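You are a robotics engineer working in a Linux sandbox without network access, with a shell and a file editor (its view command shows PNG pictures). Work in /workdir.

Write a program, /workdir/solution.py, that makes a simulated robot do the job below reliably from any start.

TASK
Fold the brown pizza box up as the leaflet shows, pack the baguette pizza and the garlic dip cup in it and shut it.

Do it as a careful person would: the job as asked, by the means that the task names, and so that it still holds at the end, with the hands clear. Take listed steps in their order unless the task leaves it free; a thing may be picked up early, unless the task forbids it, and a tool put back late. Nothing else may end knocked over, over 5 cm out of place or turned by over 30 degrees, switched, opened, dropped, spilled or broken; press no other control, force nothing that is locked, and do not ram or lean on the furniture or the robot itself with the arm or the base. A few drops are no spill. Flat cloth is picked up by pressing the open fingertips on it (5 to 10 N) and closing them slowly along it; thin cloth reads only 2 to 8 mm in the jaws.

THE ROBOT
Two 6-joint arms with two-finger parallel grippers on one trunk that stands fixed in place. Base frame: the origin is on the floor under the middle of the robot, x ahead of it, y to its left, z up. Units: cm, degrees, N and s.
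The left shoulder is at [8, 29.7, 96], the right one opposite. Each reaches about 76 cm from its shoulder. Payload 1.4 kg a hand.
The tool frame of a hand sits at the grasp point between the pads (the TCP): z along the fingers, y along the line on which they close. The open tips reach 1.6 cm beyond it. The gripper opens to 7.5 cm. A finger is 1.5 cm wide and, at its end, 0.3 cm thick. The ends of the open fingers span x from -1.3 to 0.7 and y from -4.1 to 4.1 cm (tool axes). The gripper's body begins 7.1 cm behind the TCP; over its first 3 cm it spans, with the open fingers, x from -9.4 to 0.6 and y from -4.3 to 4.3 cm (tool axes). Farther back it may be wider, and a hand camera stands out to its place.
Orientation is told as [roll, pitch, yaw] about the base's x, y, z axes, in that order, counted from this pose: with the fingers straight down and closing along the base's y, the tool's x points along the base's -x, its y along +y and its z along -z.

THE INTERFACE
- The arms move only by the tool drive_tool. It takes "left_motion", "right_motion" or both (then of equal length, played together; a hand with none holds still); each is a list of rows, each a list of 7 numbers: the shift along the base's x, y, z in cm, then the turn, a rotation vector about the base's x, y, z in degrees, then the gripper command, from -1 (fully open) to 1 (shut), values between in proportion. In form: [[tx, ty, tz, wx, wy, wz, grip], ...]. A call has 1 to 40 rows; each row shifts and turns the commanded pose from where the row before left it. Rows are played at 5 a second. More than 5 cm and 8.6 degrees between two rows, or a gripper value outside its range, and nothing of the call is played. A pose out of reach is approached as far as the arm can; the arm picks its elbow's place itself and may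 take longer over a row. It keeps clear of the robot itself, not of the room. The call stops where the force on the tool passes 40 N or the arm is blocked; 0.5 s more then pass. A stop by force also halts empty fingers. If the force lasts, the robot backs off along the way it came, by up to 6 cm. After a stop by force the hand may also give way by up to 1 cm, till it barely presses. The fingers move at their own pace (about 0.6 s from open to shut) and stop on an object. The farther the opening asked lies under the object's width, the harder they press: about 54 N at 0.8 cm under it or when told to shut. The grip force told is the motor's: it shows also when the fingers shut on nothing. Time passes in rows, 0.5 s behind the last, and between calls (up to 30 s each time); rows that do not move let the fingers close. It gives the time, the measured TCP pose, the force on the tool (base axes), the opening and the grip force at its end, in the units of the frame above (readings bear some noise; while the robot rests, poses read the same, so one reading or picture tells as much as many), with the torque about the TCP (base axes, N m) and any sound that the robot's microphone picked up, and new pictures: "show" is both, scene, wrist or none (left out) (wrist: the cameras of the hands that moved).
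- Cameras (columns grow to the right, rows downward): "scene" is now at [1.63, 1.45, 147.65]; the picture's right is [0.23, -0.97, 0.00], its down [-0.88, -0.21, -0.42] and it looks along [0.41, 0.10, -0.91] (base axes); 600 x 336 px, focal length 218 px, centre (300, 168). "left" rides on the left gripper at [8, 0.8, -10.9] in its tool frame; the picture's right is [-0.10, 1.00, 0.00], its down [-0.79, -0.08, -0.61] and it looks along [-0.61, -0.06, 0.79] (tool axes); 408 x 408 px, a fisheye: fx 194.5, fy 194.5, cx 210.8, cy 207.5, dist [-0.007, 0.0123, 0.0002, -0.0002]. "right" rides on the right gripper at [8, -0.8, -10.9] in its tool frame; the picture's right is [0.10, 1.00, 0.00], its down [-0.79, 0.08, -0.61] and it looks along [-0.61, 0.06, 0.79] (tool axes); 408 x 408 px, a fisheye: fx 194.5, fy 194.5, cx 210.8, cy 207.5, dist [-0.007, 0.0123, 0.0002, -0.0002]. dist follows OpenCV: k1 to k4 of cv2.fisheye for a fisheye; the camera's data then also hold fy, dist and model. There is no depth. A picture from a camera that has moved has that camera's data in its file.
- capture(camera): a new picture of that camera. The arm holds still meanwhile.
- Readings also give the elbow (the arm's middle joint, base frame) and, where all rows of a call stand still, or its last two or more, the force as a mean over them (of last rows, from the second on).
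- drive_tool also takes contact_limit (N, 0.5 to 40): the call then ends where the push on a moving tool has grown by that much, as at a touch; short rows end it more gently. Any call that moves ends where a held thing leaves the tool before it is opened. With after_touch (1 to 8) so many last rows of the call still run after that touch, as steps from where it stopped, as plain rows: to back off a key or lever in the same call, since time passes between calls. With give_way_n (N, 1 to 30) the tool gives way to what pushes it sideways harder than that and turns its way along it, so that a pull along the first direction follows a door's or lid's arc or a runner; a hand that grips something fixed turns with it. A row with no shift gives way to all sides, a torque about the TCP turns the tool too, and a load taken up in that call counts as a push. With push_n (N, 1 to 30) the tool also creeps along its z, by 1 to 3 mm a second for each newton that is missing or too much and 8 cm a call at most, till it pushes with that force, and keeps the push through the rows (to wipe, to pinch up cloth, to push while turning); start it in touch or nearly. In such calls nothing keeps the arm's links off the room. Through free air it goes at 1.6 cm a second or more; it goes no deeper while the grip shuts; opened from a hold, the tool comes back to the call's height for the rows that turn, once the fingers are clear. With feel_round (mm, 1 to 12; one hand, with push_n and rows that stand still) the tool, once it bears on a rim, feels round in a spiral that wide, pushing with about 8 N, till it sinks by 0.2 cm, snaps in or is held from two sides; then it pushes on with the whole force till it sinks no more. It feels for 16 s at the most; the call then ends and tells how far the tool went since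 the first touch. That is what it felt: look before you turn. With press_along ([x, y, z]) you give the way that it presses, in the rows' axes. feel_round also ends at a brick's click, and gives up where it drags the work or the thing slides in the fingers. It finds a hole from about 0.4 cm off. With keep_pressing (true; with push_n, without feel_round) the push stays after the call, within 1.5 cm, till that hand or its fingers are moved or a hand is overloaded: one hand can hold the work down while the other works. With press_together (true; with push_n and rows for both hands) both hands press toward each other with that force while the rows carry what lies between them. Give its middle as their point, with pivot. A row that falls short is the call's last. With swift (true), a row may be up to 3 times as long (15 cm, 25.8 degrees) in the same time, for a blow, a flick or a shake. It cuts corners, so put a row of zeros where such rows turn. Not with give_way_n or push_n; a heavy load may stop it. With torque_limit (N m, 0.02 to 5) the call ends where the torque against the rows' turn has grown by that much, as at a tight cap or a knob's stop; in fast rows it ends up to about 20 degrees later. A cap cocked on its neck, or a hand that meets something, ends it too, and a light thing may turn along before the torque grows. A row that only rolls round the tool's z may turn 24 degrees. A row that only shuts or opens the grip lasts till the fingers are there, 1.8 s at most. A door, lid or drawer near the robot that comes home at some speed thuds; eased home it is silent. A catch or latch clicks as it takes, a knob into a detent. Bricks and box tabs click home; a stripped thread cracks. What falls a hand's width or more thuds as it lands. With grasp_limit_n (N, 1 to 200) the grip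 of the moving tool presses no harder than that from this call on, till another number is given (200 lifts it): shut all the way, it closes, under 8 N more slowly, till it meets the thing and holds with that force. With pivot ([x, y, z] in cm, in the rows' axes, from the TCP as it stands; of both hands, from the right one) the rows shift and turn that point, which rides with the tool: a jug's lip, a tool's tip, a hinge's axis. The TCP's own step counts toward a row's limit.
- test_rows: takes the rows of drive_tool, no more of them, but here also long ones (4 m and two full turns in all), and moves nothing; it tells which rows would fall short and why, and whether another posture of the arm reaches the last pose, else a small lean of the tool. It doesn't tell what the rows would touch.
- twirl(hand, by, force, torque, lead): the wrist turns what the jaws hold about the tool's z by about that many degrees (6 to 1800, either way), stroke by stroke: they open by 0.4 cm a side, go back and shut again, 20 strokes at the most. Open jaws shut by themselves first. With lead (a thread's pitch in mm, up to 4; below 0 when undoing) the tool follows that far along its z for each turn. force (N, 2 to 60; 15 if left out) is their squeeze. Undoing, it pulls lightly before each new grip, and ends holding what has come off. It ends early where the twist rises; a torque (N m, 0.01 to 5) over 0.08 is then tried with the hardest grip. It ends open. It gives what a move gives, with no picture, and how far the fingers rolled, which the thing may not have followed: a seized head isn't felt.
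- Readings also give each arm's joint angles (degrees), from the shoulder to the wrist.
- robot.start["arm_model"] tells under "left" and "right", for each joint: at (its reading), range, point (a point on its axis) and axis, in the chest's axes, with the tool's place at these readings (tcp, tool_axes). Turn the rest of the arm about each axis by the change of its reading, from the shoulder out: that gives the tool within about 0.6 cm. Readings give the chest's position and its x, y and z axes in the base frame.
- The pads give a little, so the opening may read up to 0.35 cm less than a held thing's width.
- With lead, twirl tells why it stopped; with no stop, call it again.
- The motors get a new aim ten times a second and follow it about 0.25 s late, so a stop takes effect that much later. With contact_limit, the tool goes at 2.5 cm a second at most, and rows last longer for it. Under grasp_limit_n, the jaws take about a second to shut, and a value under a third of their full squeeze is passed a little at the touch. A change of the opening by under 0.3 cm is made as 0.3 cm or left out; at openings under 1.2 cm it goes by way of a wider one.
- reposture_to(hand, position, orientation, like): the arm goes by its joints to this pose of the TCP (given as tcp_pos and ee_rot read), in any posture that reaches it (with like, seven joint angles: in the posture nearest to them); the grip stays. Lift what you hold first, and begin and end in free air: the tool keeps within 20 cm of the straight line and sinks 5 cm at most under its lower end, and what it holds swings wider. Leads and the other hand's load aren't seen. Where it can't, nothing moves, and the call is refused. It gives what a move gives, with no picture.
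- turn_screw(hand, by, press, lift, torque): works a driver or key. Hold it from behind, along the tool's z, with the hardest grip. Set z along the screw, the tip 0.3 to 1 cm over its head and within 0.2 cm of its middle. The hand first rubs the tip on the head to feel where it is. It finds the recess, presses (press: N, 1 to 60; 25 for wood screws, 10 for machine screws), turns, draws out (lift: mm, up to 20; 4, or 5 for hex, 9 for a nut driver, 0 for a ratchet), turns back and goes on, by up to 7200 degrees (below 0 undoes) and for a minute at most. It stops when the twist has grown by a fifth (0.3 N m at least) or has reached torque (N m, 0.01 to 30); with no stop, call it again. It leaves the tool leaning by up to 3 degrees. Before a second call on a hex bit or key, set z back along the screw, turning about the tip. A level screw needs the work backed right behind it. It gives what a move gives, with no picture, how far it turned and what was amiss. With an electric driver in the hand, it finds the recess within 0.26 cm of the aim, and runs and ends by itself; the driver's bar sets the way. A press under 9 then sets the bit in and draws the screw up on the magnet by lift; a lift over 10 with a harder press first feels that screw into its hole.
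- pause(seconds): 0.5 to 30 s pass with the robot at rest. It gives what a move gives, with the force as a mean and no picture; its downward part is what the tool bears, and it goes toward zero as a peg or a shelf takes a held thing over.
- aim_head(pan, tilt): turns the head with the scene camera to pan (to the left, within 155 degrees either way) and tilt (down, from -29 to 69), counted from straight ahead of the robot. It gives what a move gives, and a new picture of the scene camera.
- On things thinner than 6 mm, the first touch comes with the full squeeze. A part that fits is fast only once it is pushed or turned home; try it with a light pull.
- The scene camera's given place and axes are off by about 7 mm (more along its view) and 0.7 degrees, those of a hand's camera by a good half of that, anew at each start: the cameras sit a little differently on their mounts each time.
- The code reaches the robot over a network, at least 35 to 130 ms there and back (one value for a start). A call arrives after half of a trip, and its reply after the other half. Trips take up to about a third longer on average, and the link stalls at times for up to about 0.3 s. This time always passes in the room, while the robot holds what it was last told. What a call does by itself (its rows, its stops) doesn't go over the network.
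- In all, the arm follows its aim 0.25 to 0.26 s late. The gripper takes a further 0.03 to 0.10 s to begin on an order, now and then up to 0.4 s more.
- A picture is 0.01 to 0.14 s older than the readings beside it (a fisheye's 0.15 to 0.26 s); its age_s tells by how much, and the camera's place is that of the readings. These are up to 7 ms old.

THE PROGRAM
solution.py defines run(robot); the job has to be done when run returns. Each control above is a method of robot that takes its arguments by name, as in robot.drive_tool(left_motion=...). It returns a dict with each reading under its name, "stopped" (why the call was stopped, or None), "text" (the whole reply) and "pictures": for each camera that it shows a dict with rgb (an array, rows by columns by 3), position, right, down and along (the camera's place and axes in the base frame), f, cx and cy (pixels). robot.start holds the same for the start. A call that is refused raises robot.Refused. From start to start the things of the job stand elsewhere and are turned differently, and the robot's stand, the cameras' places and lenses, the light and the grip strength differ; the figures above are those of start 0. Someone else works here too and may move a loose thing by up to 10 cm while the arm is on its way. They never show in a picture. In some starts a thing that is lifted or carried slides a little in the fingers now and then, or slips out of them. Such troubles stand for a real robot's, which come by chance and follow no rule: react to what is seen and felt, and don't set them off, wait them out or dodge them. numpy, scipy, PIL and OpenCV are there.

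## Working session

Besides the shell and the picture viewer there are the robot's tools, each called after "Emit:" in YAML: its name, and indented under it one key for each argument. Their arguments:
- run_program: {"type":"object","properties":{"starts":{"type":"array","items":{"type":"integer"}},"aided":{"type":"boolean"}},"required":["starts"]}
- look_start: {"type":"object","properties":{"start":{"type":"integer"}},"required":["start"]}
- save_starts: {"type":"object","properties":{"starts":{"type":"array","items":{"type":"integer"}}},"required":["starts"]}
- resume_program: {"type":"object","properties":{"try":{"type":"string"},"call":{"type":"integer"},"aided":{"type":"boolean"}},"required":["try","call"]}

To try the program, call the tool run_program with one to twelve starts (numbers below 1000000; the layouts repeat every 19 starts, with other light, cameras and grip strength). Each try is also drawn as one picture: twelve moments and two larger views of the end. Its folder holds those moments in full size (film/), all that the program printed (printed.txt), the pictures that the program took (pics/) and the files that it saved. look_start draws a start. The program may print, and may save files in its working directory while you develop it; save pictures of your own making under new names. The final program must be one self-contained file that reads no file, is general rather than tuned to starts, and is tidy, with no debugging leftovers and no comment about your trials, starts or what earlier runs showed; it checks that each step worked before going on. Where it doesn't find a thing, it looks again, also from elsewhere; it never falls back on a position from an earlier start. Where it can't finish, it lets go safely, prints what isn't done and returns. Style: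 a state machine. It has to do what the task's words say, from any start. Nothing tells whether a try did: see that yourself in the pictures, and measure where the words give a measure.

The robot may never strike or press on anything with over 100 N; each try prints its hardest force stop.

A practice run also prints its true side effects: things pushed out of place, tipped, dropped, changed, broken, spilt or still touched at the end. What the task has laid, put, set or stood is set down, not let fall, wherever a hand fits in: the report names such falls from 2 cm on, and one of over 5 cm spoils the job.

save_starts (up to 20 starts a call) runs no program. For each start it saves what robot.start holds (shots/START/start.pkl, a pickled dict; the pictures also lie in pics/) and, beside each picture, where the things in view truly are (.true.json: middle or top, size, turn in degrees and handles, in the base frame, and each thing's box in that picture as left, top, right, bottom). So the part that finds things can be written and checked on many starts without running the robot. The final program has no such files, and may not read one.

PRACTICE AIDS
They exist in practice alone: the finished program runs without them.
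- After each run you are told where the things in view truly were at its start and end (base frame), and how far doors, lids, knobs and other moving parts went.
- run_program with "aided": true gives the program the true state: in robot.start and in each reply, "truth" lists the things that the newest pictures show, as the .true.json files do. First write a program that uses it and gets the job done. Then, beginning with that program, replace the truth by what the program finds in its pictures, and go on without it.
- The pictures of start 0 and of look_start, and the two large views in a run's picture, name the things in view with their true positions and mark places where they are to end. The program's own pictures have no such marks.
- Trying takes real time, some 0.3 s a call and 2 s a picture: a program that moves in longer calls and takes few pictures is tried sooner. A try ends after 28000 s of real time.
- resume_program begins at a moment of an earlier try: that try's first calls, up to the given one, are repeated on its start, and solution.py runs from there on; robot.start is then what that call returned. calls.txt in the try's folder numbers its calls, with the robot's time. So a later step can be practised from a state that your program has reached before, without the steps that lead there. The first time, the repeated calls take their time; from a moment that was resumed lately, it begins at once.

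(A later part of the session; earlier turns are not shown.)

```bash
cd /workdir && cat src/a_head.py src/b_arm.py src/c_box.py
```

```text
"""Folds the pizza box, packs the baguette and the dip cup, and shuts the lid.

Lengths are in cm, angles in degrees, forces in N. A pose is a 4x4 matrix.
The box's frame: u across the box, v from the front wall to the lid, z up from the table.
"""
from collections import Counter, namedtuple
from contextlib import suppress
from functools import cache, cached_property

import cv2
import numpy as np
from scipy.ndimage import map_coordinates
from scipy.optimize import least_squares
from scipy.spatial.distance import cdist
from scipy.spatial.transform import Rotation

HANDS = ('left', 'right')
X, Y, Z = np.eye(3)


def turn(axis, degrees):
    axis = np.asarray(axis, float)
    x, y, z = axis / np.linalg.norm(axis)
    K = np.array([[0, -z, y], [z, 0, -x], [-y, x, 0]])
    return np.eye(3) + sin(degrees) * K + (1 - cos(degrees)) * K @ K


def sin(degrees):
    return np.sin(np.radians(degrees))


def cos(degrees):
    return np.cos(np.radians(degrees))


def atan(y, x):
    return np.degrees(np.arctan2(y, x))


def unit(v):
    return v / (np.linalg.norm(v, axis=-1, keepdims=True) + 1e-12)


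def cross(a, b):
    return np.array([a[1] * b[2] - a[2] * b[1], a[2] * b[0] - a[0] * b[2], a[0] * b[1] - a[1] * b[0]])


def frame(R, p):
    T = np.eye(4)
    T[:3, :3], T[:3, 3] = R, p
    return T


def inverse(T):
    return frame(T[:3, :3].T, -T[:3, :3].T @ T[:3, 3])


def place(T, points):
    return np.asarray(points, float) @ T[:3, :3].T + T[:3, 3]


def nudge(x):
    """The small move of a rotation vector x[:3] and a shift x[3:]."""
    return frame(Rotation.from_rotvec(x[:3], degrees=True).as_matrix(), x[3:6])


def step_between(A, B):
    """Shift and rotation vector, in the outer axes, that lead from pose A to pose B."""
    return np.r_[B[:3, 3] - A[:3, 3], Rotation.from_matrix(B[:3, :3] @ A[:3, :3].T).as_rotvec(degrees=True)]



def apart(A, B):
    """Distance and angle between two poses."""
    step = step_between(A, B)
    return np.linalg.norm(step[:3]), np.linalg.norm(step[3:])

# ---------------------------------------------------------------- the arms

SHOULDER = {'left': np.array([6., 30., 96.]), 'right': np.array([6., -30., 96.])}
UPPER, FORE, FORE_BEND, WRIST, HAND_LEN, HAND_OFF = 26.4, 25.22, 13.76, 7.4, 16.62, 4.41
JOINT_STIFFNESS = np.radians([80., 80, 80, 10, 10, 10])  # N m per degree
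TIP, OPEN = 1.6, 7.5
FINGERS_DOWN = np.diag([-1., 1, -1])
CAMERA_AT = np.array([8., 0, -10.9])
SHUT_FINGERS = np.array([(x, s * (.3 + .28 * up), -up) for up in np.arange(0, 4.5, .25)
                         for x in np.linspace(.6, -.6 - .9 * up, 4) for s in (-1, 1)])  # their hull, from the tip
Links = namedtuple('Links', 'tool axes points')


def other(hand):
    return HANDS[hand == 'left']


def joints_of(hand, T):
    """The six joint angles for a tool pose; out of reach, the arm is stretched."""
    R = T[:3, :3]
    W = T[:3, 3] - R @ [HAND_OFF, 0, HAND_LEN] - SHOULDER[hand]
    q1 = atan(W[1], W[0])
    out, side = np.array([cos(q1), sin(q1), 0]), np.array([-sin(q1), cos(q1), 0])
    across = R[:, 2] @ side
    d = unit(R[:, 2] - across * side)
    k = cross(d, side)
    J = W - WRIST * d - 2 * out
    span = np.hypot(J @ out, J[2])
    bend = np.degrees(np.arccos(np.clip((span ** 2 - UPPER ** 2 - FORE ** 2) / (2 * UPPER * FORE), -1, 1)))
    q2 = atan(J @ out, J[2]) - atan(FORE * sin(bend), UPPER + FORE * cos(bend))
    q3 = bend + FORE_BEND
    q4 = 180 - atan(d @ out, -d[2]) - q2 - q3
    q5 = np.degrees(np.arcsin(np.clip(across, -1, 1)))
    q6 = atan(R[:, 1] @ k, -R[:, 0] @ k)
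    return np.array([q1, q2, q3, q4, q5, q6])


def leeway(q):
    """The least margin to a joint's limit or to the stretched elbow."""
    return min(q[2] - FORE_BEND - 8, 175 - q[2], 88 - abs(q[3]), 88 - abs(q[4]), 118 - abs(q[5]))


def links_of(hand, q):
    """The tool pose and the joints' axes at these joint angles."""
    out, side = np.array([cos(q[0]), sin(q[0]), 0]), np.array([-sin(q[0]), cos(q[0]), 0])
    fore, pitch = q[1] + q[2] - FORE_BEND, 180 - q[1] - q[2] - q[3]
    S = SHOULDER[hand] + 2 * out
    E = S + UPPER * (sin(q[1]) * out + cos(q[1]) * Z)
    J = E + FORE * (sin(fore) * out + cos(fore) * Z)
    d = sin(pitch) * out - cos(pitch) * Z
    W, k = J + WRIST * d, cross(d, side)
    z = cos(q[4]) * d + sin(q[4]) * side
    x = -cos(q[5]) * k + sin(q[5]) * cross(k, z)
    tool = frame(np.array([x, cross(z, x), z]).T, W + HAND_OFF * x + HAND_LEN * z)
    return Links(tool, np.array([Z, side, side, side, k, z]), np.array([SHOULDER[hand], S, E, J, W, W]))


def torques(links, force, at):
    return (np.cross(at - links.points, force) * links.axes).sum(1) / 100


def weight_torques(links):
    _, S, E, J, W, _ = links.points
    total = np.zeros(6)
    for weight, at, carried_by in ((10, place(links.tool, [-3.5, 0, -12]), 6), (4, W, 4),
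                                   (10, (E + 2 * J) / 3, 3), (15, (S + 2 * E) / 3, 2)):
        total[:carried_by] += torques(links, -weight * Z, at)[:carried_by]
    return total


class Arm:
    """Relates where the tool is read to where it truly is.

    The errors are six joint offsets, the mount's tilt (2) and shift (3), the give of the elbow and of the
    wrist under load, the turn (3) and shift (3) of the camera, and six offsets that hold only near one posture.
    """
    USUAL = np.r_[np.zeros(11), .2, .45, np.zeros(12)]
    SPREAD = np.r_[1, 1.5, 1.5, 3, 2, 2, 1, 1, 1, .7, .5, .15, .25, .35, .35, .35, .25, .25, .45, .15, .15, .2, .4, .4, .4]
    CAMERA, PASSING = slice(13, 19), slice(19, 25)

    def __init__(self, hand):
        self.hand = hand
        self.errors = self.USUAL.copy()

    def _mount(self, errors):
        S = SHOULDER[self.hand]
        return frame(np.eye(3), S) @ nudge(np.r_[errors[6:8], 0, errors[8:11]]) @ frame(np.eye(3), -S)

    @staticmethod
    def _give(errors):
        return np.array([0, 0, errors[11], errors[12], errors[12], errors[12]])

    def true_pose(self, read, load=0., errors=None):
        errors = self.errors if errors is None else errors
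        q = joints_of(self.hand, read)
        links = links_of(self.hand, q)
        bent = links_of(self.hand, q + errors[:6] + errors[self.PASSING] + self._give(errors) * (weight_torques(links) + load)).tool
        return self._mount(errors) @ bent @ inverse(links.tool) @ read

    def command(self, T, force=None, at=None):
        """Joint angles to ask for so that the tool is truly at T and exerts `force` at the point `at`."""
        back = inverse(self._mount(self.errors))
        q = joints_of(self.hand, back @ T)
        links, give = links_of(self.hand, q), self._give(self.errors)
        q = q - self.errors[:6] - self.errors[self.PASSING] - give * weight_torques(links)
        if force is not None:
            q = q + torques(links, force, place(back, at)) * (1 / JOINT_STIFFNESS + give)
        return q


def hand_balls(width):
    """Spheres (x, y, z, radius) in the tool's frame that cover the gripper and its camera."""
    balls = [(x, y, -7.8, 1.3) for x in (-8.2, -5.7, -3.1, -.5) for y in (-3.2, -1.1, 1.1, 3.2)]
    balls += [(-4.4, 0, z, 3.2) for z in (-10.5, -13, -15.5)]
    balls += [(x, 0, -12, .9) for x in (0, 1.5, 3, 4.5, 6)] + [(8.6, 0, -11.8, 2.2)]
    finger = ((-.7, 1.1, -5.8, 1.4), (-3, 1.1, -5.8, 1.4), (-5.3, 1.1, -5.8, 1.4), (-7.8, 1.1, -6.2, 1.5),
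              (-.4, .8, -3.4, 1), (-2.2, .8, -3.4, 1), (-4, .7, -3.6, .9), (-.2, .5, -1.6, .7),
              (-1.4, .5, -1.6, .7), (-2.5, .5, -1.9, .6), (0, .3, -.2, .5), (-1.2, .3, -.2, .5), (0, .15, 1.1, .4))
    balls += [(x, s * (width / 2 + y), z, r) for s in (-1, 1) for x, y, z, r in finger]
    return np.array(balls)


def arm_balls(hand, q, width):
    """Spheres over the hand and wrist, and spheres over the upper arm and forearm."""
    links = links_of(hand, q)
    _, S, E, J, W, _ = links.points
    side, k = links.axes[1], links.axes[4]
    balls = hand_balls(width)
    wrist = [[*(J + 1.5 * side), 4], [*(J - 1.5 * side), 4], [*(W + 3.5 * k), 3.8], [*(W + 8 * k), 4.2], [*W, 3.6]]
    knee = E + 6 * (sin(q[1] + q[2] - 90) * cross(side, Z) + cos(q[1] + q[2] - 90) * Z)
    t = np.linspace(0, 1, 6)[:, None]
    return (np.vstack([np.c_[place(links.tool, balls[:, :3]), balls[:, 3]], wrist]),
            np.vstack([np.c_[S + t * (E - S), 4.5 + 1.5 * t], np.c_[knee + t * (J - knee), 5.2 - 1.4 * t]]))


def body_gap(hand, q, width):
    """How far the hand is from the zone that the robot keeps free round its platform, mast and upper arm."""
    balls, arm = arm_balls(hand, q, width)
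    platform = np.hypot(np.maximum(balls[:, 0] - 16.5, 0), np.maximum(balls[:, 2] - 89, 0))
    mast = np.hypot(balls[:, 0], balls[:, 1]) - 13
    return min((np.minimum(platform, mast) - balls[:, 3]).min(), gap(balls[:-5], arm[:6])) - .9


def gap(A, B):
    return (cdist(A[:, :3], B[:, :3]) - A[:, None, 3] - B[None, :, 3]).min(initial=99.)


Goal = namedtuple('Goal', 'pose width force at', defaults=[None] * 4)


class Body:
    """Drives the two arms to true poses and keeps the newest readings."""

    def __init__(self, robot):
        self.robot, self.reading = robot, robot.start
        self.arms = {hand: Arm(hand) for hand in HANDS}
        self.aim = {hand: self.read_pose(hand) for hand in HANDS}
        self.opening = {hand: min(self.width(hand), OPEN) for hand in HANDS}
        self.clicks = 0

    def read_pose(self, hand):
        R = Rotation.from_euler('xyz', self.reading[hand + '_ee_rot'], degrees=True).as_matrix()
        return frame(R @ FINGERS_DOWN, self.reading[hand + '_tcp_pos'])

    def load(self, hand):
        return (joints_of(hand, self.read_pose(hand)) - joints_of(hand, self.aim[hand])) * JOINT_STIFFNESS

    def pose(self, hand):
        return self.arms[hand].true_pose(self.read_pose(hand), self.load(hand))

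    def joints(self, hand):
        return joints_of(hand, self.pose(hand))

    def balls(self, hand):
        return np.vstack(arm_balls(hand, self.joints(hand), self.width(hand)))

    def width(self, hand):
        return self.reading[hand + '_gripper_width']

    def squeeze(self, hand):
        return self.reading[hand + '_grasp_force']

    def force(self, hand):
        return np.array(self.reading[hand + '_force'])

    def _row(self, hand, step):
        return [*map(float, step), float(np.clip(1 - 2 * self.opening[hand] / OPEN, -1, 1))]

    def _rows_to(self, hand, aim, speed, spin):
        step = step_between(self.aim[hand], aim)
        n = int(max(np.linalg.norm(step[:3]) / speed, np.linalg.norm(step[3:]) / spin)) + 1
        self.aim[hand] = aim
        return [self._row(hand, step / n)] * n

    def _play(self, hand, rows, **options):
        """Tells whether all the rows were played."""
        for first in range(0, len(rows), 40):
            self.reading = self.robot.drive_tool(**{hand + '_motion': rows[first:first + 40]}, **options)
            self._listen()
            short = HANDS if self.reading['stopped'] else [hand] * (hand + ' hand out of reach' in self.reading['text'])
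            self.aim.update({each: self.read_pose(each) for each in short})
            if short:
                return False
        return True

    def move(self, hand, *goals, speed=2., spin=7., wait=0, **options):
        """Takes the hand through the goals, and tells whether it got to the last."""
        rows, idle, braced = [], other(hand), self.aim[other(hand)]
        for goal in goals:
            if goal.width is not None:
                self.opening[hand] = goal.width
            aim = self.aim[hand] if goal.pose is None else links_of(hand, self.arms[hand].command(goal.pose, goal.force, goal.at)).tool
            rows += self._rows_to(hand, aim, speed, spin)
        if self._play(hand, rows + [self._row(hand, np.zeros(6))] * wait, **options):
            return True
        if apart(self.aim[idle], braced)[0] > .7:  # a stop slackens the other arm too
            self._play(idle, self._rows_to(idle, braced, 1., 4.))
        return False

    def strayed(self, hand):
        """In free air: tells whether the tool rests off its aim, and then counts on from where it is."""
        shift, spin = apart(self.aim[hand], self.read_pose(hand))
        if shift < .7 and spin < 2.2:
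            return False
        self.aim[hand] = self.read_pose(hand)
        return True

    def pause(self, seconds):
        self.reading = self.robot.pause(seconds=seconds)
        self._listen()

    def _listen(self):
        self.clicks += sum(line.count('click') for line in self.reading['text'].split('\n') if line.startswith('heard'))

    def aim_head(self, pan, tilt):
        self.reading = self.robot.aim_head(pan=pan, tilt=tilt)

# ---------------------------------------------------------------- the box and the bench

CARD = .3
NOTHING = np.zeros((0, 4))
Panel = namedtuple('Panel', 'parent crease axis outline')


def _mirrored(points):
    return [(-u, v) for u, v in points[::-1]]


def _whole(half):
    return half + _mirrored(half)


def _cut_pattern():
    """Each panel with its parent, a point on its crease, the axis of its fold and its outline in the flat blank."""
    panels = {
        'base': Panel(None, None, None, _whole([(9.05, -9.55), (9.05, 9.55)])),
        'front': Panel('base', (0, -9.55), (-1, 0), _whole([(9.05, -13.87), (9.05, -9.55)])),
        'top': Panel('front', (0, -13.87), (-1, 0), _whole([(8.7, -14.55), (8.7, -13.87)])),
        'inner': Panel('top', (0, -14.55), (-1, 0), _whole(
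            [(3.3, -18.53), (3.6, -18.83), (6.4, -18.83), (6.7, -18.53), (8.4, -18.53), (8.7, -14.55)])),
        'back': Panel('base', (0, 9.55), (1, 0), _whole([(9.05, 9.55), (9.05, 13.87)])),
        'lid': Panel('back', (0, 13.87), (1, 0), _whole([(8.58, 13.87), (8.58, 32.)])),
        'flap': Panel('lid', (0, 32.), (1, 0), _whole([(7.95, 32.), (6.85, 35.35)]))}
    for s, tag in ((1, '+'), (-1, '-')):
        put = list if s > 0 else _mirrored
        panels['side' + tag] = Panel('base', (9.05 * s, 0), (0, -s), put(
            [(9.05, -9.22), (13.35, -9.22), (13.35, 9.22), (9.05, 9.22)]))
        panels['fear' + tag] = Panel('side' + tag, (0, -9.22), (-1, 0), put(
            [(9.33, -14.67), (12.1, -14.67), (13.08, -12.7), (13.08, -9.22), (9.33, -9.22)]))
        panels['bear' + tag] = Panel('side' + tag, (0, 9.22), (1, 0), put(
            [(9.33, 9.22), (13.08, 9.22), (13.08, 12.2), (12.1, 14.09), (9.33, 14.09)]))
        panels['wing' + tag] = Panel('lid', (8.58 * s, 0), (0, -s), put(
            [(8.58, 14.4), (9.8, 15.05), (10.8, 16.2), (11.93, 18.25), (11.93, 29.85), (8.58, 31.2)]))
    return panels


PANELS = _cut_pattern()
HINGES = [name for name in PANELS if name != 'base']
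EARS = ('fear+', 'fear-', 'bear+', 'bear-')
FRONT = ('front', 'top', 'inner', 'fear+', 'fear-')
LID = ('back', 'lid', 'flap', 'wing+', 'wing-')


def panel_frames(angles):
    """For each panel the move from the flat blank to its folded place, in the box's frame."""
    frames = {'base': np.eye(4)}
    for name in HINGES:
        panel = PANELS[name]
        R, at = turn([*panel.axis, 0], angles[name]), np.array([*panel.crease, CARD / 2])
        frames[name] = frames[panel.parent] @ frame(R, at - R @ at)
    return frames


def _along_rim(outline, pitch, margin):
    """Points along a panel's outline, each with the outward direction."""
    rim = np.array(outline, float)
    for a, b in zip(rim, np.roll(rim, -1, 0)):
        length, along = np.linalg.norm(b - a), unit(b - a)
        outward = np.array([along[1], -along[0]])
        outward *= -1 if cv2.pointPolygonTest(np.float32(rim), tuple((a + b) / 2 + .05 * outward), False) > 0 else 1
        for t in np.arange(margin, length - margin, pitch):
            yield a + t * along, outward


def _scatter(outline, pitch=1.2):
    """Points over a panel's mid-plane and along its rim."""
    points = [point for point, _ in _along_rim(outline, pitch, 0)]
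    (u0, v0), (u1, v1) = np.min(outline, 0), np.max(outline, 0)
    points += [(u, v) for u in np.arange(u0, u1, pitch) for v in np.arange(v0, v1, pitch)
               if cv2.pointPolygonTest(np.float32(outline), (u, v), True) > .4]
    return np.c_[points, np.full(len(points), CARD / 2)]


def _panel_map():
    """The flat blank drawn at 20 cells a cm; each cell holds its panel's number."""
    cells = np.full((1600, 1600), -1, np.int32)
    for k, panel in enumerate(PANELS.values()):
        cv2.fillPoly(cells, [np.int32(np.round(np.array(panel.outline) * 20 + 800))], k)
    return cells


SCATTER = {name: _scatter(panel.outline) for name, panel in PANELS.items()}
PANEL_MAP = _panel_map()


def panel_at(points):
    cells = np.clip(np.round(points[..., :2] * 20 + 800), 0, 1599).astype(int)
    return PANEL_MAP[cells[..., 1], cells[..., 0]]


class Scene:
    """What is known of the bench and the things on it."""

    def __init__(self):
        self.table = 74.
        self.box = None
        self.angles = dict.fromkeys(HINGES, 0.)
        self.front_edge = self.right_edge = None
        self.clutter = NOTHING
        self.food, self.packed = {}, set()

    def loose(self):
        return [name for name in sorted(self.food) if name not in self.packed]

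    def opened(self):
        """How far the back wall and the lid are bent together; shut, it is 180."""
        return self.angles['back'] + self.angles['lid']

    def box_points(self, without=()):
        frames = panel_frames(self.angles)
        return np.vstack([place(frames[name], SCATTER[name]) for name in PANELS if name not in without])

    def box_balls(self, without=()):
        """Spheres over the parts of the box that stand off the table."""
        points = self.box_points(without)
        points = points[points[:, 2] > .7]
        return np.c_[place(self.box, points), np.full(len(points), CARD / 2)]

    def lid_balls(self, *openings):
        """Spheres over the lid as it stands when opened by each of these angles."""
        points = np.vstack([place(frames[name], SCATTER[name][::2]) for opened in openings for name in LID[1:]
                            for frames in [panel_frames({**self.angles, 'back': min(opened, 90), 'lid': max(opened - 90, 0)})]])
        return np.c_[place(self.box, points), np.full(len(points), .3)]

    def food_balls(self, without=()):
        return np.vstack([NOTHING] + [np.c_[place(pose, FOOD[name].balls[:, :3]), FOOD[name].balls[:, 3]]
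                                      for name, pose in self.food.items() if name not in without])

    def obstacles(self, without=()):
        return np.vstack([self.box_balls(without), self.food_balls(without), self.clutter])


Food = namedtuple('Food', 'length width height grip squeeze coloured balls')
FOOD = {'baguette': Food(15., 5.2, 2.6, 4.3, 3., (1.9, 2.6), np.array([(x, y, 1.3, 1.5) for x in np.linspace(-6, 6, 9) for y in (-1.2, 1.2)])),
        'cup': Food(5.4, 5.4, 2.9, 4.8, 5., (2.8, 2.9), np.array([(1.4 * cos(a), 1.4 * sin(a), 1.8, 1.5) for a in range(0, 360, 60)]))}
```

```bash
cd /workdir && cat src/d_sight.py src/e_bench.py
```

```text
# ---------------------------------------------------------------- pictures

def blur(image, sigma):
    return cv2.GaussianBlur(image, (0, 0), sigma)


def sample(image, pixels, outside=0.):
    return map_coordinates(image, [pixels[..., 1], pixels[..., 0]], order=1, cval=outside)


class View:
    """A picture with its lens, and the maps in which card and edges are looked for."""

    def __init__(self, camera, picture):
        self.camera, self.lens = camera, picture
        axes = np.array([picture['right'], picture['down'], picture['along']]).T
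        self.given = frame(Rotation.from_matrix(axes).as_matrix(), picture['position'])
        colour = np.log(blur(np.float32(picture['rgb']), .6) + 6)
        rows, columns = np.indices(colour.shape[:2])
        self.light = np.log(np.exp(colour).mean(-1))
        if camera == 'scene':
            grey, dark, self.inside = colour.reshape(-1, 3), np.median(self.light) - .6, rows >= 0
        else:
            grey = colour[335:395, 180:240].reshape(-1, 3)  # the gripper's housing
            dark, self.inside = np.median(grey.mean(1)) + .35, np.hypot(columns - 204, rows - 204) < 212
        self.tint = colour - colour[..., 1:2] - np.median(grey - grey[:, 1:2], 0)
        self.card = np.clip((self.tint[..., 0] - self.tint[..., 2] - .06) / .34, 0, 1)
        self.clear = np.float32(self.inside & ((self.light > dark) | (self.card > .7)))
        self.busy = np.sqrt(blur(sum(g ** 2 for g in np.gradient(self.light)), 1.2))

    def project(self, camera, points):
        lens, seen = self.lens, place(inverse(camera), points)
        if 'dist' in lens:
            off = np.hypot(seen[..., 0], seen[..., 1]) + 1e-9
            angle = np.arctan2(off, seen[..., 2])
            scale = angle * np.polyval([*lens['dist'][::-1], 1], np.minimum(angle, 1.6) ** 2) / off
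        else:
            scale = 1 / np.maximum(seen[..., 2], 1e-3)
        return seen[..., :2] * scale[..., None] * [lens['f'], lens.get('fy', lens['f'])] + [lens['cx'], lens['cy']]

    def fingertip(self, near):
        """The point of the dark finger that ends near this pixel, if it stands out."""
        corner = np.round(near).astype(int) - 18
        patch = cv2.resize(np.exp(self.light[corner[1]:corner[1] + 37, corner[0]:corner[0] + 37]), None, fx=4, fy=4)
        dark, bright = np.percentile(patch[-20:], 5), np.percentile(patch[:50], 20)
        if bright < 1.7 * dark:
            return None
        parts = cv2.connectedComponents(np.uint8(patch < (dark + bright) / 2))[1]
        rows, columns = np.nonzero(parts == np.bincount(parts[-20:][parts[-20:] > 0]).argmax())
        if rows.min() < 4:
            return None
        return corner + (np.array([columns[rows < rows.min() + 8].mean(), rows.min()]) + .5) / 4 - .5


def behind(balls, eye, points, margin):
    """Tells which of the points the spheres hide from the eye."""
    rays, centres = points - eye, balls[:, :3] - eye
    depth = unit(rays) @ centres.T
    off = np.sqrt(np.maximum((centres ** 2).sum(1) - depth ** 2, 0))
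    return ((depth > 3) & (depth < np.linalg.norm(rays, axis=1)[:, None] + 1) & (off < balls[:, 3] + margin)).any(1)


class Edges:
    """The edges of the folded box that an eye can see: against the background (`outer`), or raised rims over card."""
    _rim = [(k, *point, *outward) for k, panel in enumerate(PANELS.values())
            for point, outward in _along_rim(panel.outline, .5, .35)]
    PANEL = np.array(_rim)[:, 0].astype(int)
    POINT, OUTWARD = np.insert(np.array(_rim)[:, 1:3], 2, CARD / 2, 1), np.insert(np.array(_rim)[:, 3:], 2, 0, 1)
    CUT = panel_at(POINT + .15 * OUTWARD) < 0

    def __init__(self, frames, eye):
        """All in the box's frame; `frames` holds the panels' frames in their order."""
        axes = frames[self.PANEL, :3, :3]
        middle, outward, face = self.placed(frames, self.PANEL, self.POINT), np.einsum('nij,nj->ni', axes, self.OUTWARD), axes[:, :, 2]
        ray = unit(middle - eye)
        aside = unit(np.cross(np.cross(face, outward), ray))
        aside *= np.where((aside * outward).sum(1) < 0, -1, 1)[:, None]
        hits = self._hits(frames, eye, middle + .1 * aside)
        hits[self.PANEL, np.arange(len(middle))] = np.inf
        seen = (1 - hits.min(0)) * np.linalg.norm(middle - eye, axis=1) < .35
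        covered = [np.isfinite(self._hits(frames, eye, middle + step * aside)).any(0) for step in (.4, 1.)]
        outer, facing = ~covered[0] & ~covered[1], (ray * outward).sum(1) < 0
        keep = seen & (outer | covered[0] & self.CUT & (middle[:, 2] > .8) & (abs((ray * face).sum(1)) > .15))
        rise = np.sign((aside * face).sum(1)) * np.where(facing, np.where(outer, .08, 0), CARD / 2)
        self.panel, self.local, self.outer = self.PANEL[keep], (self.POINT + rise[:, None] * Z)[keep], outer[keep]
        self.along, self.aside = np.cross(face, outward)[keep], aside[keep]
        self.points = self.placed(frames, self.panel, self.local)

    @staticmethod
    def placed(frames, panel, local):
        return np.einsum('nij,nj->ni', frames[panel, :3, :3], local) + frames[panel, :3, 3]

    @staticmethod
    def _hits(frames, eye, targets):
        """For each panel and target, the share of the way at which the ray meets that panel."""
        start = np.einsum('kji,kj->ki', frames[:, :3, :3], eye - frames[:, :3, 3])[:, None]
        rays = (targets - eye) @ frames[:, :3, :3]
        hits = np.full(rays.shape[:2], np.inf)
        for level in (.03, CARD - .03):
            share = (level - start[..., 2]) / (rays[..., 2] + 1e-9)
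            met = (panel_at(start + share[..., None] * rays) == np.arange(len(frames))[:, None]) & (share > 0)
            hits = np.where(met, np.minimum(hits, share), hits)
        return hits


Shot = namedtuple('Shot', 'view read load width hiding')


class Sight:
    """A Kalman filter over the box's place, its folds and the errors of the arms and cameras, fed by pictures."""
    PLACE, FOLDS = slice(0, 4), slice(4, 18)
    OWN = {'left': slice(18, 43), 'right': slice(43, 68), 'scene': slice(68, 74)}
    FINGERTIP = np.array([.68, .19, TIP])  # as the camera sees it; y counts from the pad

    def __init__(self, body, scene):
        self.body, self.scene = body, scene
        self.state = np.r_[44, 12, scene.table, 0, np.zeros(14), Arm.USUAL, Arm.USUAL, np.zeros(6)]
        self.doubt = np.diag(np.r_[30, 30, 2, 40, np.full(14, .3), Arm.SPREAD, Arm.SPREAD, .5, .5, .5, .5, .5, .9] ** 2)
        self.mounts = {hand: inverse(body.read_pose(hand)) @ View(hand, body.reading['pictures'][hand]).given for hand in HANDS}
        self.postures = {hand: body.joints(hand) for hand in HANDS}
        self.locked = set()
        self._publish()

    def _publish(self):
        for name in self.scene.packed & set(self.scene.food):
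            self.scene.food[name] = self._box(self.state) @ inverse(self.scene.box) @ self.scene.food[name]
        self.scene.box, self.scene.table = self._box(self.state), self.state[2]
        self.scene.angles = dict(zip(HINGES, self.state[self.FOLDS]))
        for hand in HANDS:
            self.body.arms[hand].errors = self.state[self.OWN[hand]]

    @staticmethod
    def _box(state):
        return frame(turn(Z, state[3]), state[:3])

    def _frames(self, state):
        return np.array([*panel_frames(dict(zip(HINGES, state[self.FOLDS]))).values()])

    def camera(self, shot, state=None):
        """Where the camera truly was."""
        name = shot.view.camera
        errors = (self.state if state is None else state)[self.OWN[name]]
        if name == 'scene':
            return shot.view.given @ nudge(errors)
        return self.body.arms[name].true_pose(shot.read, shot.load, errors) @ self.mounts[name] @ nudge(errors[Arm.CAMERA])

    def shoot(self, camera):
        body = self.body
        view = View(camera, body.robot.capture(camera=camera)['pictures'][camera])
        arms = np.vstack([body.balls(hand) + [0, 0, 0, .2 if hand == camera else 1] for hand in HANDS])
        if camera == 'scene':
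            return Shot(view, None, None, None, arms)
        return Shot(view, view.given @ inverse(self.mounts[camera]), body.load(camera), body.width(camera), arms)

    # What the robot's own work changes

    def box_may_move(self, shift, spin, to=None):
        if to is not None:
            self.state[[0, 1, 3]] = *to[:2, 3], atan(to[1, 0], to[0, 0])
        self.doubt[[0, 1, 3], [0, 1, 3]] += np.square([shift, shift, spin])
        self._publish()

    def expect(self, spread, **angles):
        """These folds should now stand at these angles, each give or take `spread`."""
        for name, angle in angles.items():
            k = self.FOLDS.start + HINGES.index(name)
            self.state[k], self.doubt[k], self.doubt[:, k] = angle, 0, 0
            self.doubt[k, k] = spread ** 2
        self._publish()

    def lock(self, **angles):
        """These folds are held at these angles for good."""
        self.locked |= set(angles)
        self.expect(.3, **angles)

    def may_bend(self, spread, **shares):
        """These folds may have moved together, each by its share of `spread`."""
        way = np.zeros(len(self.state))
        way[self.FOLDS] = [shares.get(name, 0) for name in HINGES]
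        self.doubt += spread ** 2 * np.outer(way, way)

    def spread(self, *names):
        """The doubt that is left about the sum of these folds."""
        picked = [self.FOLDS.start + HINGES.index(name) for name in names]
        return np.sqrt(self.doubt[np.ix_(picked, picked)].sum())

    def telling(self, eye, name):
        """How well an eye at this place can read a fold's angle."""
        way = np.r_[np.zeros(4), np.array(HINGES) == name, np.zeros(len(self.state) - 18)]
        eye, marks = place(inverse(self.scene.box), eye), []
        for off in np.array([-1, 0, .7]) * min(self.spread(name), 15):
            frames = self._frames(self.state + off * way)
            edges = Edges(frames, eye)
            moves = Edges.placed(self._frames(self.state + (off + 1) * way), edges.panel, edges.local) - edges.points
            shifts = (moves * edges.aside).sum(1) / np.linalg.norm(edges.points - eye, axis=1)
            face_on = abs((unit(edges.points - eye) * frames[edges.panel, :3, 2]).sum(1))
            marks.append(np.linalg.norm(shifts * np.where(edges.outer, 1, .4) * np.minimum(face_on / .25, 1)))
        return min(marks)

    # Fitting the box to a picture

    def _edges(self, shot, state):
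        """The edges in view, with their pixels and their outward normals in the picture."""
        view, box = shot.view, self._box(state)
        camera = inverse(box) @ self.camera(shot, state)
        edges = Edges(self._frames(state), camera[:3, 3])
        pixels = view.project(camera, edges.points)
        along = unit(view.project(camera, edges.points + .1 * edges.along) - pixels)
        normals = along[:, ::-1] * [1, -1]
        normals *= np.sign(((view.project(camera, edges.points + .1 * edges.aside) - pixels) * normals).sum(1))[:, None]
        hiding = np.vstack([shot.hiding, self.scene.food_balls()])
        keep = (sample(np.float32(view.inside), pixels) > .9) & ~behind(hiding, place(box, camera[:3, 3]), place(box, edges.points), .15)
        return edges.panel[keep], edges.local[keep], edges.outer[keep], pixels[keep], normals[keep]

    @staticmethod
    def _profile(view, outer, pixels, normals, steps):
        """How much of an edge there is at these steps along each normal, from 0 to about 1."""
        def at(image, shift):
            return sample(image, pixels[:, None] + normals[:, None] * (steps + shift)[:, None])
        step = .6 * (at(view.card, -1) - at(view.card, 1)) + .5 * (at(view.card, -3) - at(view.card, 3))
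        ridge = np.tanh((at(view.busy, 0) - (at(view.busy, -5) + at(view.busy, 5)) / 2) / .06)
        return np.where(outer[:, None], step, ridge), np.minimum(at(view.clear, -3.5), at(view.clear, 3.5)) > .9

    def _agreement(self, shot, state, panels):
        panel, _, outer, pixels, normals = self._edges(shot, state)
        picked = np.isin(panel, panels)
        strength, clear = self._profile(shot.view, outer[picked], pixels[picked], normals[picked], np.arange(-1.5, 1.6, .75))
        return ((strength.max(1, initial=0) - .35) * clear.all(1)).sum()

    def _scan(self, shot, state, doubt):
        """Tries the doubtful folds through their whole range; gives the state and the panels that were not made out."""
        unseen = []
        spreads, ways = np.linalg.eigh(doubt[self.FOLDS, self.FOLDS])
        doubtful = [(np.sqrt(s), w) for s, w in zip(spreads[::-1], ways.T[::-1]) if s > 3.5 ** 2]
        for spread, way in doubtful * (1 + (len(doubtful) > 1)):
            way = np.r_[np.zeros(4), way, np.zeros(len(state) - 18)]
            panels = np.flatnonzero(abs(self._frames(state + way) - self._frames(state)).max((1, 2)) > .03)
            done = (state - self.state) @ way
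            steps = np.arange(-3 * spread, 3 * spread, 1.5 if len(panels) > 3 else 2.5)
            trials = [(step, state + (step - done) * way) for step in steps]
            trials = [(step, trial) for step, trial in trials if trial[self.FOLDS][abs(way[self.FOLDS]) > .3].min() > -25]
            scores = [self._agreement(shot, trial, panels) - (step / spread) ** 2 for step, trial in trials]
            unseen = [k for k in unseen if k not in panels]
            if max(scores) > 2.5:
                state = trials[np.argmax(scores)][1]
            else:
                unseen += list(panels)
        return state, unseen

    def _tips(self, shot):
        """The fingertips in the tool's frame and in the picture."""
        if shot.view.camera == 'scene' or shot.width < OPEN - .2:
            return np.zeros((0, 3)), np.zeros((0, 2))
        mount = self.mounts[shot.view.camera]
        tips = [(self.FINGERTIP + Y * shot.width / 2) * [1, s, 1] for s in (-1, 1)]
        found = [(tip, shot.view.fingertip(shot.view.project(mount, tip))) for tip in tips]
        found = [pair for pair in found if pair[1] is not None]
        return np.reshape([tip for tip, _ in found], (-1, 3)), np.reshape([pixel for _, pixel in found], (-1, 2))

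    def _refine(self, shot, state, doubt, skipped, rounds, widest):
        """Pulls the state to the nearest edges; gives it with its doubt and the count and share of edges that fit."""
        view, own = shot.view, self.OWN[shot.view.camera]
        tips, tip_pixels = self._tips(shot)
        free = np.r_[0:18, own.start:own.stop]
        for k in range(rounds):
            if k % 3 == 0:
                found = self._edges(shot, state)
                panel, local, outer, _, normals = (a[~np.isin(found[0], skipped)] for a in found)

                def predict(x):
                    pixels = view.project(inverse(self._box(x)) @ self.camera(shot, x), Edges.placed(self._frames(x), panel, local))
                    seen = view.project(self.mounts[view.camera] @ nudge(x[own][Arm.CAMERA]), tips) if len(tips) else tip_pixels
                    return pixels, np.r_[(pixels * normals).sum(1), seen.ravel()]
                base = predict(state)[1]
                slopes = np.zeros((len(base), len(state)))
                slopes[:, free] = np.transpose([predict(state + step)[1] - base for step in .02 * np.eye(len(state))[free]]) / .02
                vague = 3 * np.sqrt(((slopes @ doubt) * slopes).sum(1))[:len(panel)]
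            pixels, now = predict(state)
            reach = np.maximum(np.minimum(vague, widest) * .6 ** k, 2.5)
            steps = np.arange(-reach.max(initial=3) - 1, reach.max(initial=3) + 1.1, .25)
            strength, clear = self._profile(view, outer, pixels, normals, steps)
            strength *= clear & (abs(steps) < reach[:, None] + 1)
            best = steps[np.argmax(strength * np.exp(-.3 * (steps / reach[:, None]) ** 2), 1)]
            peak = np.where(abs(steps - best[:, None]) < 2, strength, 0)
            top = peak.max(1, initial=0)
            share = np.maximum(peak - .75 * top[:, None], 0)
            misses = np.r_[share @ steps / (share.sum(1) + 1e-9), tip_pixels.ravel() - now[len(panel):]]
            trust = np.r_[(top > .35) * np.where(outer, 1 / 1.5 ** 2, 1 / 3 ** 2), np.full(tips.size // 3 * 2, 2.)]
            scale = np.r_[np.maximum(reach / 3, .8), np.full(tips.size // 3 * 2, max(8 * .6 ** k, 1.))]
            move = np.zeros(len(state))
            for _ in range(4):
                weights = trust / (1 + ((misses - slopes @ move) / scale) ** 2)
                after = np.linalg.inv(np.linalg.inv(doubt) + slopes.T @ (weights[:, None] * slopes))
                move = after @ (slopes.T @ (weights * misses) + np.linalg.solve(doubt, self.state - state))
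            state = state + move
        fits = ((top > .35) & (abs(misses - slopes @ move)[:len(panel)] < 1.3))[outer]
        return state, (after + after.T) / 2, fits.sum(), fits.sum() / max(clear[outer][:, len(steps) // 2].sum(), 1)

    def _search(self, shot, span, spin):
        """The state with the box where its shape best matches the card in the picture."""
        view, state, camera = shot.view, self.state.copy(), self.camera(shot)
        edges = Edges(self._frames(state), place(inverse(self._box(state)), camera[:3, 3]))
        around = (edges.points + 1.6 * edges.aside)[edges.outer][::3]
        points = np.vstack([(edges.points - 1.2 * edges.aside)[edges.outer][::3], self.scene.box_points()[::9], around])
        signs = np.r_[np.ones(len(points) - len(around)), -1.5 * np.ones(len(around))]
        image = blur((view.card - .5) * view.clear, 1)
        for reach, turns, pitch in ((span, spin, 1.5), (1.5, 4, .5)):
            shifts = np.mgrid[-reach:reach + .1:pitch, -reach:reach + .1:pitch, 0:1].reshape(3, -1).T + state[:3]
            yaws = state[3] + np.arange(-turns, turns + .1, 2.6 * pitch)
            scores = np.array([sample(image, view.project(camera, shifts[:, None] + points @ turn(Z, yaw).T)) @ signs for yaw in yaws])
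            best = np.unravel_index(scores.argmax(), scores.shape)
            state[:4] = *shifts[best[1]], yaws[best[0]]
        return state

    def _fit(self, shot, state, doubt, widest):
        vague = np.sqrt(np.diag(doubt)[self.FOLDS]) > 3.5
        if vague.any():
            moved = abs(self._frames(state + np.r_[np.zeros(4), vague, np.zeros(len(state) - 18)]) - self._frames(state))
            state = self._refine(shot, state, doubt, np.flatnonzero(moved.max((1, 2)) > 1e-6), 3, widest)[0]
        state, unseen = self._scan(shot, state, doubt)
        return self._refine(shot, state, doubt, unseen, 6, 7 if vague.any() else widest)

    def _forget_posture(self, shot):
        hand = shot.view.camera
        posture = joints_of(hand, shot.read)
        kept = np.exp(-np.linalg.norm(posture - self.postures[hand]) / 50 - .05)
        picked = np.arange(len(self.state))[self.OWN[hand]][Arm.PASSING]
        self.postures[hand] = posture
        self.state[picked] *= kept
        self.doubt[picked] *= kept
        self.doubt[:, picked] *= kept
        self.doubt[picked, picked] += (1 - kept ** 2) * Arm.SPREAD[Arm.PASSING] ** 2

    def find(self, shot):
        """Looks for the box all over the bench."""
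        self.box_may_move(10, 15, self._box(self._search(shot, 27, 40)))
        return self.observe(shot)

    def observe(self, shot, span=12., spin=24.):
        """Updates the estimate from a picture; tells whether the box was made out in it."""
        if shot.view.camera in HANDS:
            self._forget_posture(shot)
        creeping = [abs(angle) > 5 and name not in self.locked for name, angle in self.scene.angles.items()]
        self.doubt[self.FOLDS, self.FOLDS] += np.diag(creeping) * .5 ** 2
        state, doubt, count, share = self._fit(shot, self.state, self.doubt, 14)
        if share < .75 and span:
            loose = self.doubt.copy()
            loose[[0, 1, 3], [0, 1, 3]] += 16, 16, 50
            again = self._fit(shot, self._search(shot, span, spin), loose, 14)
            if again[3] > share + .1 and again[2] > count:
                state, doubt, count, share = again
        self.last = count, share
        if count < 20 or share < .55:
            return False
        self.state, self.doubt = state, doubt
        self._publish()
        return True


# ---------------------------------------------------------------- finding the food, the table's edges and the clutter

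class TopView:
    """A picture redrawn on a level plane; rows run along the base's x and columns along its y."""

    def __init__(self, sight, shot, level, low, high, cell):
        self.low, self.cell, self.camera = np.array(low, float), cell, sight.camera(shot)
        x, y = np.mgrid[low[0]:high[0]:cell, low[1]:high[1]:cell]
        self.points = np.stack([x, y, np.full(x.shape, level)], -1)
        self.pixels = shot.view.project(self.camera, self.points)

    def of(self, image):
        return np.float32(sample(np.float32(image), self.pixels))

    def spot(self, row, column):
        return self.low + self.cell * np.array([row, column])

    def hidden(self, balls, margin):
        near = self.points[::4, ::4]
        hidden = behind(balls, self.camera[:3, 3], near.reshape(-1, 3), margin).reshape(near.shape[:2])
        return np.kron(hidden, np.ones((4, 4), bool))[:self.points.shape[0], :self.points.shape[1]]


def food_colour(view, name):
    """How much each pixel looks like this food, from 0 to 1."""
    red, blue = view.tint[..., 0], view.tint[..., 2]
    if name == 'cup':
        return np.clip((np.minimum(red + .07, blue) - .04) / .07, 0, 1)
    return np.clip(np.maximum((red - .2) / .1, (-blue - .32) / .08), 0, 1)


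def food_template(food, yaw, cell, slant):
    """Positive over the food's outline as seen at this slant, negative in a band round it; the positive part sums to 1."""
    n = int((food.length / 2 + 2) / cell)
    outside = np.inf
    for rise in np.linspace(*food.coloured, 3) - np.mean(food.coloured):
        x, y = np.mgrid[-n:n + 1, -n:n + 1] * cell - rise * slant[:, None, None]
        along, across = x * cos(yaw) + y * sin(yaw), y * cos(yaw) - x * sin(yaw)
        outside = np.minimum(outside, np.hypot(np.maximum(abs(along) - (food.length - food.width) / 2, 0), across) - food.width / 2)
    template = np.clip(-(outside + .15) / .6, -1, 1) * np.clip((1.2 - outside) / .3, 0, 1)
    return np.float32(template / template[template > 0].sum())


def find_food(sight, shot, name, foot, near=None):
    """The pose of this food with its foot at that height, if the picture shows it; it is turned most like the pose `near`."""
    food, level = FOOD[name], foot + np.mean(FOOD[name].coloured)
    colour = food_colour(shot.view, name) * shot.view.clear
    low, high = ((15, -50), (85, 70)) if near is None else (near[:2, 3] - 22, near[:2, 3] + 22)
    yaw, slant = 0., np.zeros(2)
    for cell, turns in ((.4, np.arange(0, 180, 6.)), (.12, np.arange(-7.5, 8, 1.5))):
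        top = TopView(sight, shot, level, low, high, cell)
        image, yaws = top.of(2 * colour - shot.view.clear), yaw + turns * (food.length > food.width)
        scores = np.array([cv2.filter2D(image, -1, food_template(food, yaw, cell, slant), borderType=cv2.BORDER_CONSTANT)
                           for yaw in np.unique(yaws)])
        k, *best = np.unravel_index(scores.argmax(), scores.shape)
        yaw, spot = yaws[k], top.spot(*best)
        slant = (spot - top.camera[:2, 3]) / (top.camera[2, 3] - level)
        low, high = spot - food.length / 2 - 3, spot + food.length / 2 + 3
    filled = cv2.filter2D(top.of(colour), -1, np.maximum(food_template(food, yaw, cell, slant), 0))[tuple(best)]
    if near is not None:
        before = atan(near[1, 0], near[0, 0])
        yaw = before + ((yaw - before + 90) % 180 - 90) * (food.length > food.width)
    return frame(turn(Z, yaw), [*spot, foot]) if filled > .5 and scores.max() > .55 else None


def first_line(steps, usable, start, default):
    """Going down the rows from `start`, the first one along which a brightness step runs."""
    strength = np.array([np.percentile(row[ok], 40) if ok.sum() > 25 else 0 for row, ok in zip(abs(steps), usable)])
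    for row in range(start, 2, -1):
        if strength[row] > max(.012, 5 * np.median(abs(steps[usable]))):
            return row - 3 + np.argmax(strength[row - 3:row + 1])
    return max(default, 0)


def fence(points, eye, standing):
    """Spots along the rectangle round these points whose near or right side fits them best."""
    R = min((turn(Z, yaw)[:2, :2] for yaw in range(-30, 31, 2)), key=lambda R: min((points @ R).mean(0) - (points @ R).min(0)))
    points, eye = points @ R, eye @ R
    if standing:  # its upper parts only seem to lie far behind its foot
        depth = .65 * points[:, :1].min() + .35 * points[:, :1]
        points = eye + (points - eye) * (depth - eye[0]) / (points[:, :1] - eye[0])
    (x0, y0), (x1, y1) = points.min(0), points.max(0) + [10 * standing, 0]
    return np.array([point for point, _ in _along_rim([(x0, y0), (x1, y0), (x1, y1), (x0, y1)], 3, 0)]) @ R.T


def map_bench(sight, shot):
    """Finds the table's front and right edges, and puts spheres round the other things on it."""
    scene, view, cell = sight.scene, shot.view, .5
    top = TopView(sight, shot, scene.table, (14, -50), (88, 80), cell)
    x, y = top.points[..., 0], top.points[..., 1]
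    on_box = cv2.dilate(np.uint8(panel_at(place(inverse(scene.box), top.points)) >= 0), np.ones((9, 9)))
    bare = (on_box == 0) & ~top.hidden(shot.hiding, 1) & (top.of(view.inside) > .9)
    for ball in scene.food_balls():
        bare &= np.hypot(x - ball[0] - .7, y - ball[1]) > ball[3] + 3.2
    light = blur(top.of(view.light), .8)
    rightmost = min([scene.box[1, 3] - 12] + [pose[1, 3] - 1 for pose in scene.food.values()])
    row, column = np.int32(([scene.box[0, 3] - 4, rightmost] - top.low) / cell)
    right = first_line(np.gradient(light, axis=1).T, (bare & (x > x[row, 0]) & (x < 75)).T, column, column - 4)
    front = first_line(np.gradient(light, axis=0), bare & (y > y[0, right]) & (y < 60), row, row - 14)
    scene.front_edge, scene.right_edge = top.spot(front, right)

    bare &= (x > scene.front_edge + 5) & (y > scene.right_edge + 3)
    marks, printed = bare & (top.of(view.busy) > .05), bare & (top.of(view.card) > .6)
    count, things = cv2.connectedComponents(cv2.dilate(np.uint8(marks), np.ones((25, 25))))
    balls = [NOTHING]
    for k in range(1, count):
        if (marks & (things == k)).sum() * cell ** 2 > 20:
            # The leaflet has brown drawings, stands at the back and leans away.
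            standing = (printed & (things == k)).sum() * cell ** 2 > 20 and np.percentile(x[marks & (things == k)], 10) > 48
            spots = fence(top.points[marks & (things == k)][:, :2], top.camera[:2, 3], standing)
            for height in np.arange(1, 28 if standing else 5, 3.):
                balls.append(np.c_[spots + [.45 * height * standing, 0], np.tile([scene.table + height, 2.5], (len(spots), 1))])
    scene.clutter = np.vstack(balls)
    scene.clutter = scene.clutter[scene.clutter[:, 0] < 80]
```

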